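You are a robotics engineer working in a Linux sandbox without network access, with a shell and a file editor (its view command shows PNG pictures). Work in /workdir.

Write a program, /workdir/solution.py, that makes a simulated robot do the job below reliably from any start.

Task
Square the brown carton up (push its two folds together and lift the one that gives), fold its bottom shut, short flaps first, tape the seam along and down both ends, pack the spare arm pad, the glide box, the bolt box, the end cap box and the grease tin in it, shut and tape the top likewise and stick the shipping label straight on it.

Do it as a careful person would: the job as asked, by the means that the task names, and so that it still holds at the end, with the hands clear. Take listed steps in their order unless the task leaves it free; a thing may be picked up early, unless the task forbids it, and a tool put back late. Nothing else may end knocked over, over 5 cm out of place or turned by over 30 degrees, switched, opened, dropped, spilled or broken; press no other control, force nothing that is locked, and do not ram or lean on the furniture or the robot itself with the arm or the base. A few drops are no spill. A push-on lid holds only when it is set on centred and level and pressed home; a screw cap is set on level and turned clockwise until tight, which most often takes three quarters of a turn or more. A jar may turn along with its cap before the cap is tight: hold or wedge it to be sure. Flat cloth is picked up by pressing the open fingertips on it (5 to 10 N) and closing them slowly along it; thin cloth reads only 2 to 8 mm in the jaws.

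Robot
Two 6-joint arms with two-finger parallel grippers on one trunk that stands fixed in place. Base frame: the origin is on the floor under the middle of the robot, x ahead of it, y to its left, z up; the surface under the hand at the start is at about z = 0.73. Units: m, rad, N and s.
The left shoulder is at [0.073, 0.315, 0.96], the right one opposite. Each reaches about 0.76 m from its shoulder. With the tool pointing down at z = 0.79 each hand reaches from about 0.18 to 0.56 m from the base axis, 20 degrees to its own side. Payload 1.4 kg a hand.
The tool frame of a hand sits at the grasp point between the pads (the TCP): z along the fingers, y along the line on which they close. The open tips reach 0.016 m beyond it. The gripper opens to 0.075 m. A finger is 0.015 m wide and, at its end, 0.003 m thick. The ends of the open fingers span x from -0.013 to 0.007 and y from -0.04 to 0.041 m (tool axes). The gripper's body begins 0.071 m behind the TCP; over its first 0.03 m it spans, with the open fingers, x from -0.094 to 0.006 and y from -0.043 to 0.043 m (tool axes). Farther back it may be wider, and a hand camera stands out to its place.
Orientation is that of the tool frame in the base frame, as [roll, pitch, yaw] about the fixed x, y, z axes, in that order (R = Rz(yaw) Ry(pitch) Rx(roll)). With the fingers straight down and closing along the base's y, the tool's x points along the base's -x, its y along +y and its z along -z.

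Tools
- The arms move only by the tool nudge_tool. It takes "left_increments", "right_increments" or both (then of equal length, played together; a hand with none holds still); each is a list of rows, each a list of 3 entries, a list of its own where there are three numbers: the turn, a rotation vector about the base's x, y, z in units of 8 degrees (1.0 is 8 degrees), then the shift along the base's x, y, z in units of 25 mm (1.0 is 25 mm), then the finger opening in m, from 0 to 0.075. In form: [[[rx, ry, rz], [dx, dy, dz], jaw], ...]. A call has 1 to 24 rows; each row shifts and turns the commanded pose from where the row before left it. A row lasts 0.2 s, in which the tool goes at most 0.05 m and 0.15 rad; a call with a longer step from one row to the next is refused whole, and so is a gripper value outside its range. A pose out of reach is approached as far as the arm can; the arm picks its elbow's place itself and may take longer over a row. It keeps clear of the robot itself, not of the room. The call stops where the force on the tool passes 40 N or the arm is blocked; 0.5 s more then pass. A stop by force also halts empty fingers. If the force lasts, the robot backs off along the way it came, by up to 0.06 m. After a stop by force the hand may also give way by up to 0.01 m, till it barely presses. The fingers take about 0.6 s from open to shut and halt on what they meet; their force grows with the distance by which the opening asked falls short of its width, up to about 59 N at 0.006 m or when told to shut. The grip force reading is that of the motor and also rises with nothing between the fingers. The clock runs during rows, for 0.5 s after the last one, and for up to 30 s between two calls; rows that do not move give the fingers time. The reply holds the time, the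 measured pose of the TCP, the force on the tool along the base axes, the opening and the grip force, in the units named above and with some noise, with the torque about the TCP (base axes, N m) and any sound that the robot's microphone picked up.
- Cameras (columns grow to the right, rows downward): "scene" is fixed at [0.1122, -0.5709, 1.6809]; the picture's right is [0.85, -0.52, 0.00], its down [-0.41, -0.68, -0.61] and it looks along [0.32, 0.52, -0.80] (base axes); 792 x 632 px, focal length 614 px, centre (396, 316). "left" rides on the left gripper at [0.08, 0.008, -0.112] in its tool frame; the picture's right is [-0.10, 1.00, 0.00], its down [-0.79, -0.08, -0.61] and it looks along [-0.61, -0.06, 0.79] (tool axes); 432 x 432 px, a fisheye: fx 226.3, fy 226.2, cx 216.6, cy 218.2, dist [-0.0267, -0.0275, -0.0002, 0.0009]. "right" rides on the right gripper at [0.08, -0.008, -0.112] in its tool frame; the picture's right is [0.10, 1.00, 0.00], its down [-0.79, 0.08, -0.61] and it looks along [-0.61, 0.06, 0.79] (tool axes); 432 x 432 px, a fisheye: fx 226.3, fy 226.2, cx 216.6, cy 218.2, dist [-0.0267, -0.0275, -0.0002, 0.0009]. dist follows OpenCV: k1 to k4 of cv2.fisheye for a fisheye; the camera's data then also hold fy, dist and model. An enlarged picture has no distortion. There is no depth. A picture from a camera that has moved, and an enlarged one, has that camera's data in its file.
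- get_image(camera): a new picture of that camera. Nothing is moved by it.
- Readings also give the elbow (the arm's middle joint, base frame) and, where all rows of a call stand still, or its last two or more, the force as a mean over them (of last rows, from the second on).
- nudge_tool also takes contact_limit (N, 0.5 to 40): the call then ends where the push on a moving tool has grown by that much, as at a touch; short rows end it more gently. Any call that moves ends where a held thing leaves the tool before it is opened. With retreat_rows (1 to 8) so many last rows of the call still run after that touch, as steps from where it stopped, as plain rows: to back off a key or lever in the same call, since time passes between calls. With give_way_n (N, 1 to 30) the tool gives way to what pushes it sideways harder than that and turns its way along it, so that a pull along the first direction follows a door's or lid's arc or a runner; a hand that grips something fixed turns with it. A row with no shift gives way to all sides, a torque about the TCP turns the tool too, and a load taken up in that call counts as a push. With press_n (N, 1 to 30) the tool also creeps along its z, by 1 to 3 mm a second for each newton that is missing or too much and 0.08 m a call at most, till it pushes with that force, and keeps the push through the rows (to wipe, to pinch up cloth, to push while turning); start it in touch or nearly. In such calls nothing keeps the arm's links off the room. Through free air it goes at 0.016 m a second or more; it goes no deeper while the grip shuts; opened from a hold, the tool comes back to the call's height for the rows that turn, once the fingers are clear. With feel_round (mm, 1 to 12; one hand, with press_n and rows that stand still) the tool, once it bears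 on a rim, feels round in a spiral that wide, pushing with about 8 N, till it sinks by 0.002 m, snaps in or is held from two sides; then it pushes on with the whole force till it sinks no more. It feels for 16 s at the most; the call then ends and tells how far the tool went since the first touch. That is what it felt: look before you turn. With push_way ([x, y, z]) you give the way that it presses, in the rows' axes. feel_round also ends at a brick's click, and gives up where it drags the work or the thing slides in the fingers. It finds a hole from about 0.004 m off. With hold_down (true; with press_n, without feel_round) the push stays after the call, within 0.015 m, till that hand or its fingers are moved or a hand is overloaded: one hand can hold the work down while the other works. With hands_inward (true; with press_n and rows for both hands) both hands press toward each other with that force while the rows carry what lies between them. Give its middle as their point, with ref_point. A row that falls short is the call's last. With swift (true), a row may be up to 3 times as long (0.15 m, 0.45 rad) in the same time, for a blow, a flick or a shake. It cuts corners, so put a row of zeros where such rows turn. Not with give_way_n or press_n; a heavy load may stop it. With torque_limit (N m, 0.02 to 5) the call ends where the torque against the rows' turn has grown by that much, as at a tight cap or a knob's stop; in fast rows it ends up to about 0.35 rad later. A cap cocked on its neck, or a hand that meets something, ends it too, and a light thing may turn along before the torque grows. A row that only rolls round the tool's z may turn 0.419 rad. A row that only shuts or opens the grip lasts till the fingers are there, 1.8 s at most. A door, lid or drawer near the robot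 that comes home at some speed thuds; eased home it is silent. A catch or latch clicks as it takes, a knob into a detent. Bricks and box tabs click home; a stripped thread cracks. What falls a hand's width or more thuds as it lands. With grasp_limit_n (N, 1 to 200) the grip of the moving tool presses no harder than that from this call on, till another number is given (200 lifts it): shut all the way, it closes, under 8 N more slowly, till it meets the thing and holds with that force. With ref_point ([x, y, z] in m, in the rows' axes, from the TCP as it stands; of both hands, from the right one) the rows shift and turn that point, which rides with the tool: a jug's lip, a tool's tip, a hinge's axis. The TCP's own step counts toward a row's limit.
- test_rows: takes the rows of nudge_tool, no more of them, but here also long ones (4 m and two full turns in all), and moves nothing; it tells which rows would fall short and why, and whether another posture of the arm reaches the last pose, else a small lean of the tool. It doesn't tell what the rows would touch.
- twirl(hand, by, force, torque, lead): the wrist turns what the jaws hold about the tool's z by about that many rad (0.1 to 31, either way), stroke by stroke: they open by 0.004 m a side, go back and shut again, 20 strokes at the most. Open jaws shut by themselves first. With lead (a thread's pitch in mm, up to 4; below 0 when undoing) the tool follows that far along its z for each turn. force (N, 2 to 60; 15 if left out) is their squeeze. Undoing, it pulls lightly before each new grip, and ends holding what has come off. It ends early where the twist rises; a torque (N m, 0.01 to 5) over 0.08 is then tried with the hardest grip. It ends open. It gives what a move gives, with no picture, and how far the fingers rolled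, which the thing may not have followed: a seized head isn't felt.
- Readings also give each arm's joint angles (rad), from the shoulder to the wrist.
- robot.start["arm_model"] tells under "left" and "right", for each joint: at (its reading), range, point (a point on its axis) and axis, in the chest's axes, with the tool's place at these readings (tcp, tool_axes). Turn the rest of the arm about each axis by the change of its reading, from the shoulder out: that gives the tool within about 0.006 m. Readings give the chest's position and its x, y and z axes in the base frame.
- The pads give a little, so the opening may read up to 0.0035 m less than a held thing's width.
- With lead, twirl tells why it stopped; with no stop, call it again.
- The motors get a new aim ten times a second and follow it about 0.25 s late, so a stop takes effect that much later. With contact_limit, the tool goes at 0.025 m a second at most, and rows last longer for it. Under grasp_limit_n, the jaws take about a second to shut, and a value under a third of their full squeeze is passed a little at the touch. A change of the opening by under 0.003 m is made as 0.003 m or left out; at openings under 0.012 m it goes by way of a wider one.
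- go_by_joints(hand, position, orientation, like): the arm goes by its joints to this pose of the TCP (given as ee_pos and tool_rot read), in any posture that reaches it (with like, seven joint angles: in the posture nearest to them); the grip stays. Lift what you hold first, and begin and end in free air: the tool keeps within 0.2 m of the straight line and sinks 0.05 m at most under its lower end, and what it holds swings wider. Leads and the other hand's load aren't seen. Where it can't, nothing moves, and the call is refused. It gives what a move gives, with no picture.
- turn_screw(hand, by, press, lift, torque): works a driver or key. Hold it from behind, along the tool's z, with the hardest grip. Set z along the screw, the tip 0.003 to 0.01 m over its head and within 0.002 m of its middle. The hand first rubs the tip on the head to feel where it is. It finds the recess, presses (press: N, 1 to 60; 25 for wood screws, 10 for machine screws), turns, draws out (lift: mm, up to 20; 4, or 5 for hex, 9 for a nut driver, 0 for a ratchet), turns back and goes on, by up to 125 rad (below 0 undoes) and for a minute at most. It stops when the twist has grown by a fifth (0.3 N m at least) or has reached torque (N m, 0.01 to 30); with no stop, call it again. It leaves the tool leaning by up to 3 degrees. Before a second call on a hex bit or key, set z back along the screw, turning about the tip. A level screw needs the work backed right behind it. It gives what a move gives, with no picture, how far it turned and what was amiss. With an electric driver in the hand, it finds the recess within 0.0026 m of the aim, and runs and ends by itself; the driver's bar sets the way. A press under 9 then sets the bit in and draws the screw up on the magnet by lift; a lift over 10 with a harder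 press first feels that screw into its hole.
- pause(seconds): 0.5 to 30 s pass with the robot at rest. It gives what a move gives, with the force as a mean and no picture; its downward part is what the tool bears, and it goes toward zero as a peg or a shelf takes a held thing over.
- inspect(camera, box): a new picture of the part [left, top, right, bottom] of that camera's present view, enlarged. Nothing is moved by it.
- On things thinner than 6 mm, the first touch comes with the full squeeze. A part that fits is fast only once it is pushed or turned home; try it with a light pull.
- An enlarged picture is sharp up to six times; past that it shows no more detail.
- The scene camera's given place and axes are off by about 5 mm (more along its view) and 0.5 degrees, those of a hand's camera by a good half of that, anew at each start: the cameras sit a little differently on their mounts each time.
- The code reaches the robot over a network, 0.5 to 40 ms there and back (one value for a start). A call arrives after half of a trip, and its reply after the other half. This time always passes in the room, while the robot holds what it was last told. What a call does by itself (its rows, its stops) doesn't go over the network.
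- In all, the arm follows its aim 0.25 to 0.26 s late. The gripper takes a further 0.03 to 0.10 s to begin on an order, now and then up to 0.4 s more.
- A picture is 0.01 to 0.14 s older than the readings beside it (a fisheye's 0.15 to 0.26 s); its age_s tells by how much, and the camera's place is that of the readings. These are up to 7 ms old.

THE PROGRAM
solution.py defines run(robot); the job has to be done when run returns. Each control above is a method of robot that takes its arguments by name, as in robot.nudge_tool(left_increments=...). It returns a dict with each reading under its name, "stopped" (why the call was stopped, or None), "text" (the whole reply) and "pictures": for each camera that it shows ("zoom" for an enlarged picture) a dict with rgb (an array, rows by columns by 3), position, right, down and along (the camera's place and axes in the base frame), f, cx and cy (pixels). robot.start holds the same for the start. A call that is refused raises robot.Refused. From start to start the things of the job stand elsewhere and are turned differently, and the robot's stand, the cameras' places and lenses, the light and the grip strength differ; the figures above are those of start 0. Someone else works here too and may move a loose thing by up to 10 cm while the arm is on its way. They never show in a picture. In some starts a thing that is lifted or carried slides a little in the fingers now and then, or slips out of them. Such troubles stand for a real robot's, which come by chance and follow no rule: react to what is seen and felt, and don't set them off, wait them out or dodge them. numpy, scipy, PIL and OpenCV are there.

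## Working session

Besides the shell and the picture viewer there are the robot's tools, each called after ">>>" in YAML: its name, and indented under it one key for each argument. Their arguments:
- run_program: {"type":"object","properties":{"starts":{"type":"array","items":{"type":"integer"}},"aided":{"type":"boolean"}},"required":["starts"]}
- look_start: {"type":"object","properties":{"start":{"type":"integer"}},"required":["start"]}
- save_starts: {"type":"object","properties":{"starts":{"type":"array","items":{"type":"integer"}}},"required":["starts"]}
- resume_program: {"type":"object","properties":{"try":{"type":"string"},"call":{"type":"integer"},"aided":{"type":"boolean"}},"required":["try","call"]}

Start 0 reads:
clock: 0.0
left_ee_pos: [0.2063, 0.5149, 1.011]
left_tool_rot: [-3.134, -0.014, -3.126]
left_contact_force: [-0.2, -0.5, -0.2]
left_ft_torque: [0.01, -0.05, 0.01]
left_opening: 0.0751
left_finger_force: 0.0
left_joint angles: [-0.845, 0.077, 0.0, 1.627, 1.454, 1.576, -0.829]
left_elbow: [0.0869, 0.3302, 1.2232]
right_ee_pos: [0.2976, -0.3938, 0.9542]
right_tool_rot: [3.134, -0.032, 3.126]
right_contact_force: [1.3, -0.1, 0.0]
right_ft_torque: [0.01, -0.01, 0.03]
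right_opening: 0.0751
right_finger_force: 0.1
right_joint angles: [-0.321, 0.131, 0.0, 1.796, 1.248, 1.574, -0.305]
right_elbow: [0.1109, -0.3172, 1.2219]
chest position: [0.0, 0.0001, 0.9597]
chest axes: [[1.0, -0.0004, 0.0], [0.0004, 1.0, 0.0], [0.0, 0.0, 1.0]]
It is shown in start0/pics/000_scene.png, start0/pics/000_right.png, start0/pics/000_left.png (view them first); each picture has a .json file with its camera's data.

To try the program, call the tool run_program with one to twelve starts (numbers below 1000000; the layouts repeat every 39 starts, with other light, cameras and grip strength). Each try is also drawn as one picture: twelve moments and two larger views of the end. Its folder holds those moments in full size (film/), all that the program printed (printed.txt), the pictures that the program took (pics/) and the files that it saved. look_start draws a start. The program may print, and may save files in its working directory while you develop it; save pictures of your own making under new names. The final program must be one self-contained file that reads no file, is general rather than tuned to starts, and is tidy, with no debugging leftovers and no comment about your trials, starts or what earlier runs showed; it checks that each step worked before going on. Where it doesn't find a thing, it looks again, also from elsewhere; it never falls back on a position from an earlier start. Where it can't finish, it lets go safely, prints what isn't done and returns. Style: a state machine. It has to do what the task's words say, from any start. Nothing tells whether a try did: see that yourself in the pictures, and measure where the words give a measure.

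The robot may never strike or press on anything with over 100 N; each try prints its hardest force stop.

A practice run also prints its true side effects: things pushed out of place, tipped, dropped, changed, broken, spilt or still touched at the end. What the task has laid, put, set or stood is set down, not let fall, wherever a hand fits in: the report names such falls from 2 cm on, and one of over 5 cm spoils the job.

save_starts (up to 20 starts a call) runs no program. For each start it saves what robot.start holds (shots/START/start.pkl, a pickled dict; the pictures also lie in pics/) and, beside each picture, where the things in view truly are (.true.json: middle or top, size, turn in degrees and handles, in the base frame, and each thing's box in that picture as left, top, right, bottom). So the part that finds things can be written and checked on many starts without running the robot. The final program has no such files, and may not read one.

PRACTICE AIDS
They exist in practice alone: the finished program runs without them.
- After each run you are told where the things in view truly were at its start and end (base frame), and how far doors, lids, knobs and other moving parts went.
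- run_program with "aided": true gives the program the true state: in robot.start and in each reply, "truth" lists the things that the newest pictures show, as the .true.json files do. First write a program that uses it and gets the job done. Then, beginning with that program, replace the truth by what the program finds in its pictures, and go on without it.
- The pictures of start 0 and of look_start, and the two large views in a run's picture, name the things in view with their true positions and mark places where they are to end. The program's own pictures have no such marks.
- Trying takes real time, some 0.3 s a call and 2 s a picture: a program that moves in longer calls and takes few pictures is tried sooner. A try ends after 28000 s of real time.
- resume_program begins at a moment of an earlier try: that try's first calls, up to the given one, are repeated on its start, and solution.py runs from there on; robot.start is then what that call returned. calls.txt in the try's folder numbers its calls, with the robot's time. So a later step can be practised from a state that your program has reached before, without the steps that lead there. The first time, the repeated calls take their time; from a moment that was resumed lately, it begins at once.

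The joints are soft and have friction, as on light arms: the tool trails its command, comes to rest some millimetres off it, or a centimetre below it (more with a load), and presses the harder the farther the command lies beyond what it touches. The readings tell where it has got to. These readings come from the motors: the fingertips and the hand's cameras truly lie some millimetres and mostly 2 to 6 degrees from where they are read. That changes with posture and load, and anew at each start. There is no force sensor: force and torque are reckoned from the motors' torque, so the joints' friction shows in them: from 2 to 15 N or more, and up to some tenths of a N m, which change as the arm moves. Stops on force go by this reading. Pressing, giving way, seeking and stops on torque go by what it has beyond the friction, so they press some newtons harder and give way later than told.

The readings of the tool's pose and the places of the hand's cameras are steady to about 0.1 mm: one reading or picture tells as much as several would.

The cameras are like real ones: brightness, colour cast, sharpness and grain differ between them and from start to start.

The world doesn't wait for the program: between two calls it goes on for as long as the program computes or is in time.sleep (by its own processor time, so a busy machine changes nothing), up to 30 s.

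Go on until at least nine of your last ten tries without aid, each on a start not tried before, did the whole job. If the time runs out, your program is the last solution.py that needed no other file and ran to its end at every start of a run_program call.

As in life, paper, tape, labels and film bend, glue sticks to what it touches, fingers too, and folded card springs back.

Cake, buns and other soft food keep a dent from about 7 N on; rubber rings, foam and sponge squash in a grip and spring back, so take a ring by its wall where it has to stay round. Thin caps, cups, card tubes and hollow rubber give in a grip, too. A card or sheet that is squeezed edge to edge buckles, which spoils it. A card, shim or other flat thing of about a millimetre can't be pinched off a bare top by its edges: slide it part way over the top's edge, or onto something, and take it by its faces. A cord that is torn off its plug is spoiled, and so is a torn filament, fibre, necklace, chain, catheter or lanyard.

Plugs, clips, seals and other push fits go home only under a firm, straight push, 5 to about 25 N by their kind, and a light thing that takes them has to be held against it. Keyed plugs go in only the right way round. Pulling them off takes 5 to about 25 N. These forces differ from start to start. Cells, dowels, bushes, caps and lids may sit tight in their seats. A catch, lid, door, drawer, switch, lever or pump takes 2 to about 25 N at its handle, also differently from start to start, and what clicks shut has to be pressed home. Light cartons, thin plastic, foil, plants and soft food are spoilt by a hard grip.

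```bash
cd /workdir; ls -laR . | head -50; for f in start0/pics/*.json; do echo $f; cat $f; echo; done; nproc; free -g; python3 -V
```

```text
.:
total 16
drwxr-xr-x  4 agent agent 4096 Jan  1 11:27 .
drwxr-xr-x 22 root  root  4096 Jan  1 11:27 ..
drwxr-xr-x  2 agent agent 4096 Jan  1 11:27 pics
drwxr-xr-x  3 agent agent 4096 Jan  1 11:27 start0

./pics:
total 8
drwxr-xr-x 2 agent agent 4096 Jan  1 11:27 .
drwxr-xr-x 4 agent agent 4096 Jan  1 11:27 ..

./start0:
total 12
drwxr-xr-x 3 agent agent 4096 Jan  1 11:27 .
drwxr-xr-x 4 agent agent 4096 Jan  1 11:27 ..
drwxr-xr-x 2 agent agent 4096 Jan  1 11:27 pics

./start0/pics:
total 1368
drwxr-xr-x 2 agent agent   4096 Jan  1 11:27 .
drwxr-xr-x 3 agent agent   4096 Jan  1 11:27 ..
-rw-r--r-- 1 agent agent    278 Jan  1  1970 000_left.json
-rw-r--r-- 1 agent agent 241886 Jan  1  1970 000_left.png
-rw-r--r-- 1 agent agent    277 Jan  1  1970 000_right.json
-rw-r--r-- 1 agent agent 295511 Jan  1  1970 000_right.png
-rw-r--r-- 1 agent agent    199 Jan  1  1970 000_scene.json
-rw-r--r-- 1 agent agent 835475 Jan  1  1970 000_scene.png
start0/pics/000_left.json
{"position": [0.1274, 0.5231, 1.1238], "right": [0.0813, 0.9967, -0.0081], "down": [0.7971, -0.0601, 0.6009], "along": [0.5984, -0.0553, -0.7993], "f": 226.3, "cx": 216.6, "cy": 218.2, "fy": 226.2, "dist": [-0.0267, -0.0275, -0.0002, 0.0009], "model": "fisheye", "age_s": 0.232}
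start0/pics/000_right.json
{"position": [0.2216, -0.4011, 1.0681], "right": [-0.0814, 0.9966, 0.0094], "down": [0.8076, 0.0603, 0.5866], "along": [0.5841, 0.0554, -0.8098], "f": 226.3, "cx": 216.6, "cy": 218.2, "fy": 226.2, "dist": [-0.0267, -0.0275, -0.0002, 0.0009], "model": "fisheye", "age_s": 0.183}
start0/pics/000_scene.json
{"position": [0.1122, -0.5709, 1.6809], "right": [0.8538, -0.5205, 0.0], "down": [-0.4139, -0.6789, -0.6065], "along": [0.3157, 0.5178, -0.7951], "f": 614.0, "cx": 396.0, "cy": 316.0, "age_s": 0.085}
2
               total        used        free      shared  buff/cache   available
Mem:               3           0           3           0           0           3
Swap:              0           0           0
Python 3.13.15
```

View /workdir/start0/pics/000_scene.png

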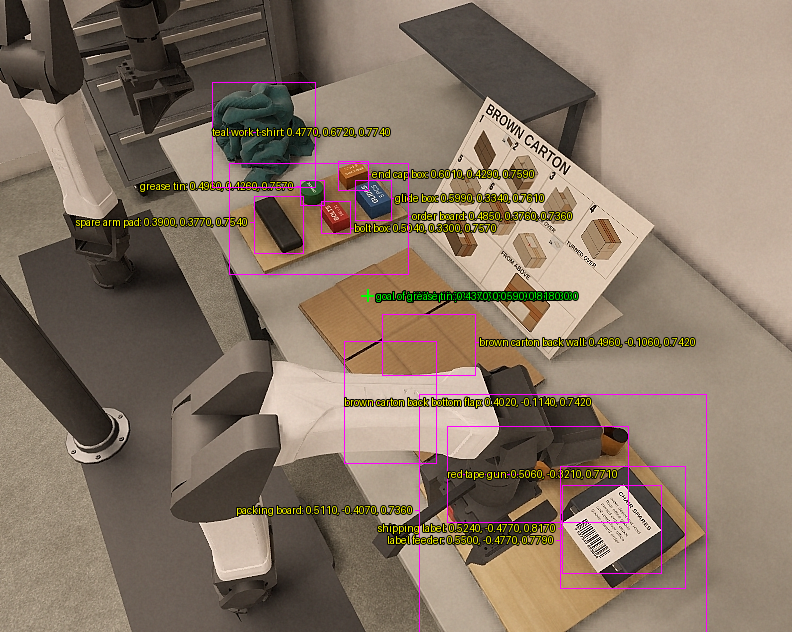

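View /workdir/start0/pics/000_right.png

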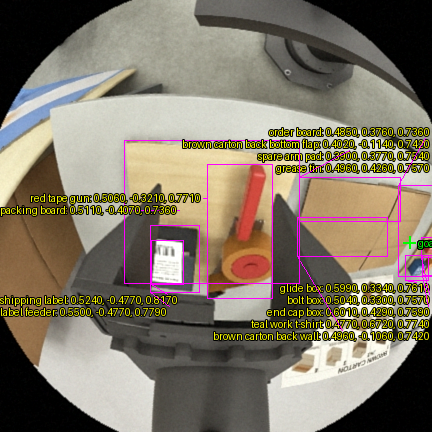

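View /workdir/start0/pics/000_left.png

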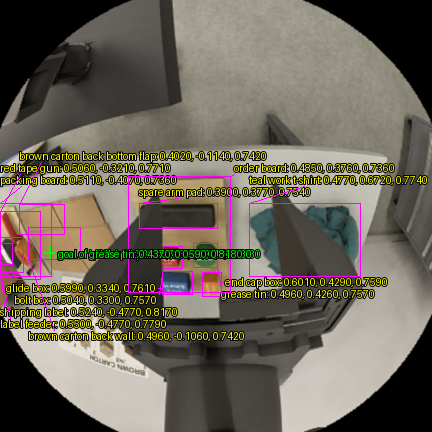

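>>> save_starts:
  starts: [0,1,2,3,4,5,6,7,8,9,10,11,12,13,14,15,16,17,18,19]

```text
shots/0: start.pkl, pics/000_scene.true.json, pics/000_right.true.json, pics/000_left.true.json
shots/1: start.pkl, pics/000_scene.true.json, pics/000_right.true.json, pics/000_left.true.json
shots/2: start.pkl, pics/000_scene.true.json, pics/000_right.true.json, pics/000_left.true.json
shots/3: start.pkl, pics/000_scene.true.json, pics/000_right.true.json, pics/000_left.true.json
shots/4: start.pkl, pics/000_scene.true.json, pics/000_right.true.json, pics/000_left.true.json
shots/5: start.pkl, pics/000_scene.true.json, pics/000_right.true.json, pics/000_left.true.json
shots/6: start.pkl, pics/000_scene.true.json, pics/000_right.true.json, pics/000_left.true.json
shots/7: start.pkl, pics/000_scene.true.json, pics/000_right.true.json, pics/000_left.true.json
shots/8: start.pkl, pics/000_scene.true.json, pics/000_right.true.json, pics/000_left.true.json
shots/9: start.pkl, pics/000_scene.true.json, pics/000_right.true.json, pics/000_left.true.json
shots/10: start.pkl, pics/000_scene.true.json, pics/000_right.true.json, pics/000_left.true.json
shots/11: start.pkl, pics/000_scene.true.json, pics/000_right.true.json, pics/000_left.true.json
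shots/12: start.pkl, pics/000_scene.true.json, pics/000_right.true.json, pics/000_left.true.json
shots/13: start.pkl, pics/000_scene.true.json, pics/000_right.true.json, pics/000_left.true.json
shots/14: start.pkl, pics/000_scene.true.json, pics/000_right.true.json, pics/000_left.true.json
shots/15: start.pkl, pics/000_scene.true.json, pics/000_right.true.json, pics/000_left.true.json
shots/16: start.pkl, pics/000_scene.true.json, pics/000_right.true.json, pics/000_left.true.json
shots/17: start.pkl, pics/000_scene.true.json, pics/000_right.true.json, pics/000_left.true.json
shots/18: start.pkl, pics/000_scene.true.json, pics/000_right.true.json, pics/000_left.true.json
shots/19: start.pkl, pics/000_scene.true.json, pics/000_right.true.json, pics/000_left.true.json
```

```bash
cd /workdir; pip list 2>/dev/null
```

```text
(no output)
```

```bash
cd /workdir; ls shots/0 shots/0/pics; cat shots/0/pics/000_scene.true.json; echo; python3 -c "
import pickle
d=pickle.load(open('shots/0/start.pkl','rb'))
for k,v in d.items():
    if k=='pictures':
        for c,p in v.items():
            print(c,{a:(b if a!='rgb' else b.shape) for a,b in p.items()})
    else: print(k,v)
"; python3 -c "import numpy,scipy,cv2,PIL;print(numpy.__version__,scipy.__version__,cv2.__version__,PIL.__version__)"; python3 -c "import matplotlib"; python3 -c "import mujoco"; which gcc g++ cc
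```

```text
shots/0:
pics
start.pkl

shots/0/pics:
000_left.json
000_left.png
000_left.true.json
000_right.json
000_right.png
000_right.true.json
000_scene.json
000_scene.png
000_scene.true.json
{"time_s": 0.0, "things": [{"name": "spare arm pad", "centre": [0.39, 0.377, 0.754], "size": [0.16, 0.05, 0.024], "yaw": 89.0, "tilt": 0, "foot_top_z": [0.742, 0.766], "box": [254, 196, 303, 253]}, {"name": "brown carton inside", "top": [0.437, 0.059, 0.818], "size": [0.228, 0.158], "yaw": -85.0}, {"name": "glide box", "centre": [0.599, 0.334, 0.761], "size": [0.075, 0.05, 0.038], "yaw": 89.0, "tilt": 0, "foot_top_z": [0.742, 0.78], "box": [355, 180, 391, 220]}, {"name": "bolt box", "centre": [0.504, 0.33, 0.757], "size": [0.06, 0.04, 0.03], "yaw": 89.0, "tilt": 0, "foot_top_z": [0.742, 0.772], "box": [321, 201, 350, 233]}, {"name": "end cap box", "centre": [0.601, 0.429, 0.759], "size": [0.055, 0.04, 0.034], "yaw": 179.0, "tilt": 0, "foot_top_z": [0.742, 0.776], "box": [338, 161, 368, 190]}, {"name": "grease tin", "centre": [0.496, 0.426, 0.757], "size": [0.052, 0.052, 0.03], "yaw": 89.0, "tilt": 0, "foot_top_z": [0.742, 0.772], "box": [300, 180, 324, 205]}, {"name": "shipping label", "centre": [0.524, -0.477, 0.817], "size": [0.076, 0.114, 0.0], "yaw": -91.0, "tilt": 0, "foot_top_z": [0.816, 0.818], "box": [562, 485, 661, 573]}, {"name": "packing board", "centre": [0.511, -0.407, 0.736], "size": [0.28, 0.34, 0.012], "yaw": -91.0, "tilt": 0, "foot_top_z": [0.73, 0.742], "box": [419, 394, 706, 632]}, {"name": "red tape gun", "centre": [0.506, -0.321, 0.771], "size": [0.307, 0.125, 0.058], "yaw": -1.0, "tilt": 0, "foot_top_z": [0.742, 0.8], "handles": [[0.412, -0.337, 0.771]], "box": [447, 426, 628, 522]}, {"name": "label feeder", "centre": [0.55, -0.477, 0.779], "size": [0.12, 0.118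, 0.075], "yaw": -91.0, "tilt": 0, "foot_top_z": [0.742, 0.817], "box": [560, 466, 685, 588]}, {"name": "brown carton back bottom flap", "centre": [0.402, -0.114, 0.742], "handles": [[0.371, -0.156, 0.742]], "moves": "turns", "axis": [0.08, -1.0, 0.0], "pivot": [0.445, -0.111, 0.742], "now": 0.0, "shut_open": [90.0, 0.0], "box": [344, 341, 436, 463]}, {"name": "teal work t-shirt", "centre": [0.477, 0.672, 0.774], "corners": [[0.413, 0.525, 0.737], [0.562, 0.571, 0.732], [0.541, 0.748, 0.791], [0.387, 0.744, 0.733]], "top_z": 0.874, "own_corners": [[0.383, 0.664, 0.734], [0.488, 0.692, 0.732], [0.397, 0.544, 0.742], [0.408, 0.732, 0.731]], "lies_open": 0.12, "neck": [0.588, 0.64, 0.734], "box": [212, 82, 315, 187]}, {"name": "order board", "centre": [0.485, 0.376, 0.736], "size": [0.2, 0.34, 0.012], "yaw": 89.0, "tilt": 0, "foot_top_z": [0.73, 0.742], "box": [229, 163, 408, 274]}, {"name": "brown carton back wall", "centre": [0.496, -0.106, 0.742], "moves": "turns", "axis": [-1.0, -0.08, 0.0], "pivot": [0.506, -0.226, 0.74], "now": 178.0, "shut_open": [90.0, 0.0], "box": [382, 314, 475, 375]}]}
stopped None
text clock: 0.0
left_ee_pos: [0.2063, 0.5149, 1.011]
left_tool_rot: [-3.134, -0.014, -3.126]
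left_contact_force: [-0.2, -0.5, -0.2]
left_ft_torque: [0.01, -0.05, 0.01]
left_opening: 0.0751
left_finger_force: 0.0
left_joint angles: [-0.845, 0.077, 0.0, 1.627, 1.454, 1.576, -0.829]
left_elbow: [0.0869, 0.3302, 1.2232]
right_ee_pos: [0.2976, -0.3938, 0.9542]
right_tool_rot: [3.134, -0.032, 3.126]
right_contact_force: [1.3, -0.1, 0.0]
right_ft_torque: [0.01, -0.01, 0.03]
right_opening: 0.0751
right_finger_force: 0.1
right_joint angles: [-0.321, 0.131, 0.0, 1.796, 1.248, 1.574, -0.305]
right_elbow: [0.1109, -0.3172, 1.2219]
chest position: [0.0, 0.0001, 0.9597]
chest axes: [[1.0, -0.0004, 0.0], [0.0004, 1.0, 0.0], [0.0, 0.0, 1.0]]
clock 0.0
left_ee_pos [0.2063, 0.5149, 1.011]
left_tool_rot [-3.134, -0.014, -3.126]
left_contact_force [-0.2, -0.5, -0.2]
left_ft_torque [0.01, -0.05, 0.01]
left_opening 0.0751
left_finger_force 0.0
left_joint angles [-0.845, 0.077, 0.0, 1.627, 1.454, 1.576, -0.829]
left_elbow [0.0869, 0.3302, 1.2232]
right_ee_pos [0.2976, -0.3938, 0.9542]
right_tool_rot [3.134, -0.032, 3.126]
right_contact_force [1.3, -0.1, 0.0]
right_ft_torque [0.01, -0.01, 0.03]
right_opening 0.0751
right_finger_force 0.1
right_joint angles [-0.321, 0.131, 0.0, 1.796, 1.248, 1.574, -0.305]
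right_elbow [0.1109, -0.3172, 1.2219]
chest position [0.0, 0.0001, 0.9597]
chest axes [[1.0, -0.0004, 0.0], [0.0004, 1.0, 0.0], [0.0, 0.0, 1.0]]
scene {'position': array([ 0.1122, -0.5709,  1.6809]), 'right': array([ 0.8538, -0.5205,  0.    ]), 'down': array([-0.4139, -0.6789, -0.6065]), 'along': array([ 0.3157,  0.5178, -0.7951]), 'f': 614.0, 'cx': 396.0, 'cy': 316.0, 'age_s': 0.085, 'rgb': (632, 792, 3)}
right {'position': array([ 0.2216, -0.4011,  1.0681]), 'right': array([-0.0814,  0.9966,  0.0094]), 'down': array([0.8076, 0.0603, 0.5866]), 'along': array([ 0.5841,  0.0554, -0.8098]), 'f': 226.3, 'cx': 216.6, 'cy': 218.2, 'fy': 226.2, 'dist': array([-0.0267, -0.0275, -0.0002,  0.0009]), 'model': 'fisheye', 'age_s': 0.183, 'rgb': (432, 432, 3)}
left {'position': array([0.1274, 0.5231, 1.1238]), 'right': array([ 0.0813,  0.9967, -0.0081]), 'down': array([ 0.7971, -0.0601,  0.6009]), 'along': array([ 0.5984, -0.0553, -0.7993]), 'f': 226.3, 'cx': 216.6, 'cy': 218.2, 'fy': 226.2, 'dist': array([-0.0267, -0.0275, -0.0002,  0.0009]), 'model': 'fisheye', 'age_s': 0.232, 'rgb': (432, 432, 3)}
arm_model {'left': {'at': [-0.84509, 0.07627, 0.0, 1.62612, 1.45334, 1.5769, -0.82833], 'range': [[-2.58309, 3.01942], [-1.53589, 2.05949], [0.0, 0.0], [0.03491, 3.05433], [-1.53589, 1.53589], [0.03491, 3.10669], [-2.05949, 2.05949]], 'point': [[0.06, 0.3, -0.0409], [0.0733, 0.3149, 0.0], [0.0733, 0.3149, 0.0], [0.0866, 0.33, 0.2632], [0.2531, 0.5175, 0.2906], [0.2786, 0.5463, 0.216], [0.2519, 0.5166, 0.1813]], 'axis': [[0.0, 0.0, -1.0], [-0.748, 0.6637, 0.0], [0.0, 0.0, 0.0], [-0.748, 0.6637, 0.0], [-0.748, 0.6637, 0.0], [0.6636, 0.7479, -0.0141], [0.0138, 0.0065, 0.9999]], 'slides': [False, False, False, False, False, False, False], 'tcp': [0.2061, 0.515, 0.0509], 'tool_axes': [[-0.9998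, -0.0166, 0.0139], [-0.0167, 0.9998, -0.0063], [-0.0138, -0.0065, -0.9999]]}, 'right': {'at': [-0.32166, 0.1302, 0.0, 1.79525, 1.24843, 1.57359, -0.30596], 'range': [[-2.58309, 3.01942], [-1.53589, 2.05949], [0.0, 0.0], [0.03491, 3.05433], [-1.53589, 1.53589], [0.03491, 3.10669], [-2.05949, 2.05949]], 'point': [[0.06, -0.3, -0.0409], [0.079, -0.3063, 0.0], [0.079, -0.3063, 0.0], [0.1115, -0.3171, 0.2618], [0.3492, -0.3964, 0.2329], [0.3844, -0.4081, 0.1577], [0.3458, -0.3954, 0.1237]], 'axis': [[0.0, 0.0, 1.0], [0.3162, 0.9487, 0.0], [0.0, 0.0, 0.0], [0.3162, 0.9487, 0.0], [0.3162, 0.9487, 0.0], [-0.9482, 0.3161, 0.0324], [-0.0316, 0.0076, -0.9995]], 'slides': [False, False, False, False, False, False, False], 'tcp': [0.2977, -0.3937, -0.0058], 'tool_axes': [[-0.9994, 0.0156, 0.0317], [0.0158, 0.9999, 0.0071], [-0.0316, 0.0076, -0.9995]]}}
2.3.5 1.16.1 4.12.0 12.3.0Traceback (most recent call last):
  File "<string>", line 1, in <module>
    import matplotlib
ModuleNotFoundError: No module named 'matplotlib'
which: no gcc in (/usr/local/sbin:/usr/local/bin:/usr/sbin:/usr/bin:/sbin:/bin)
which: no g++ in (/usr/local/sbin:/usr/local/bin:/usr/sbin:/usr/bin:/sbin:/bin)
which: no cc in (/usr/local/sbin:/usr/local/bin:/usr/sbin:/usr/bin:/sbin:/bin)
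```

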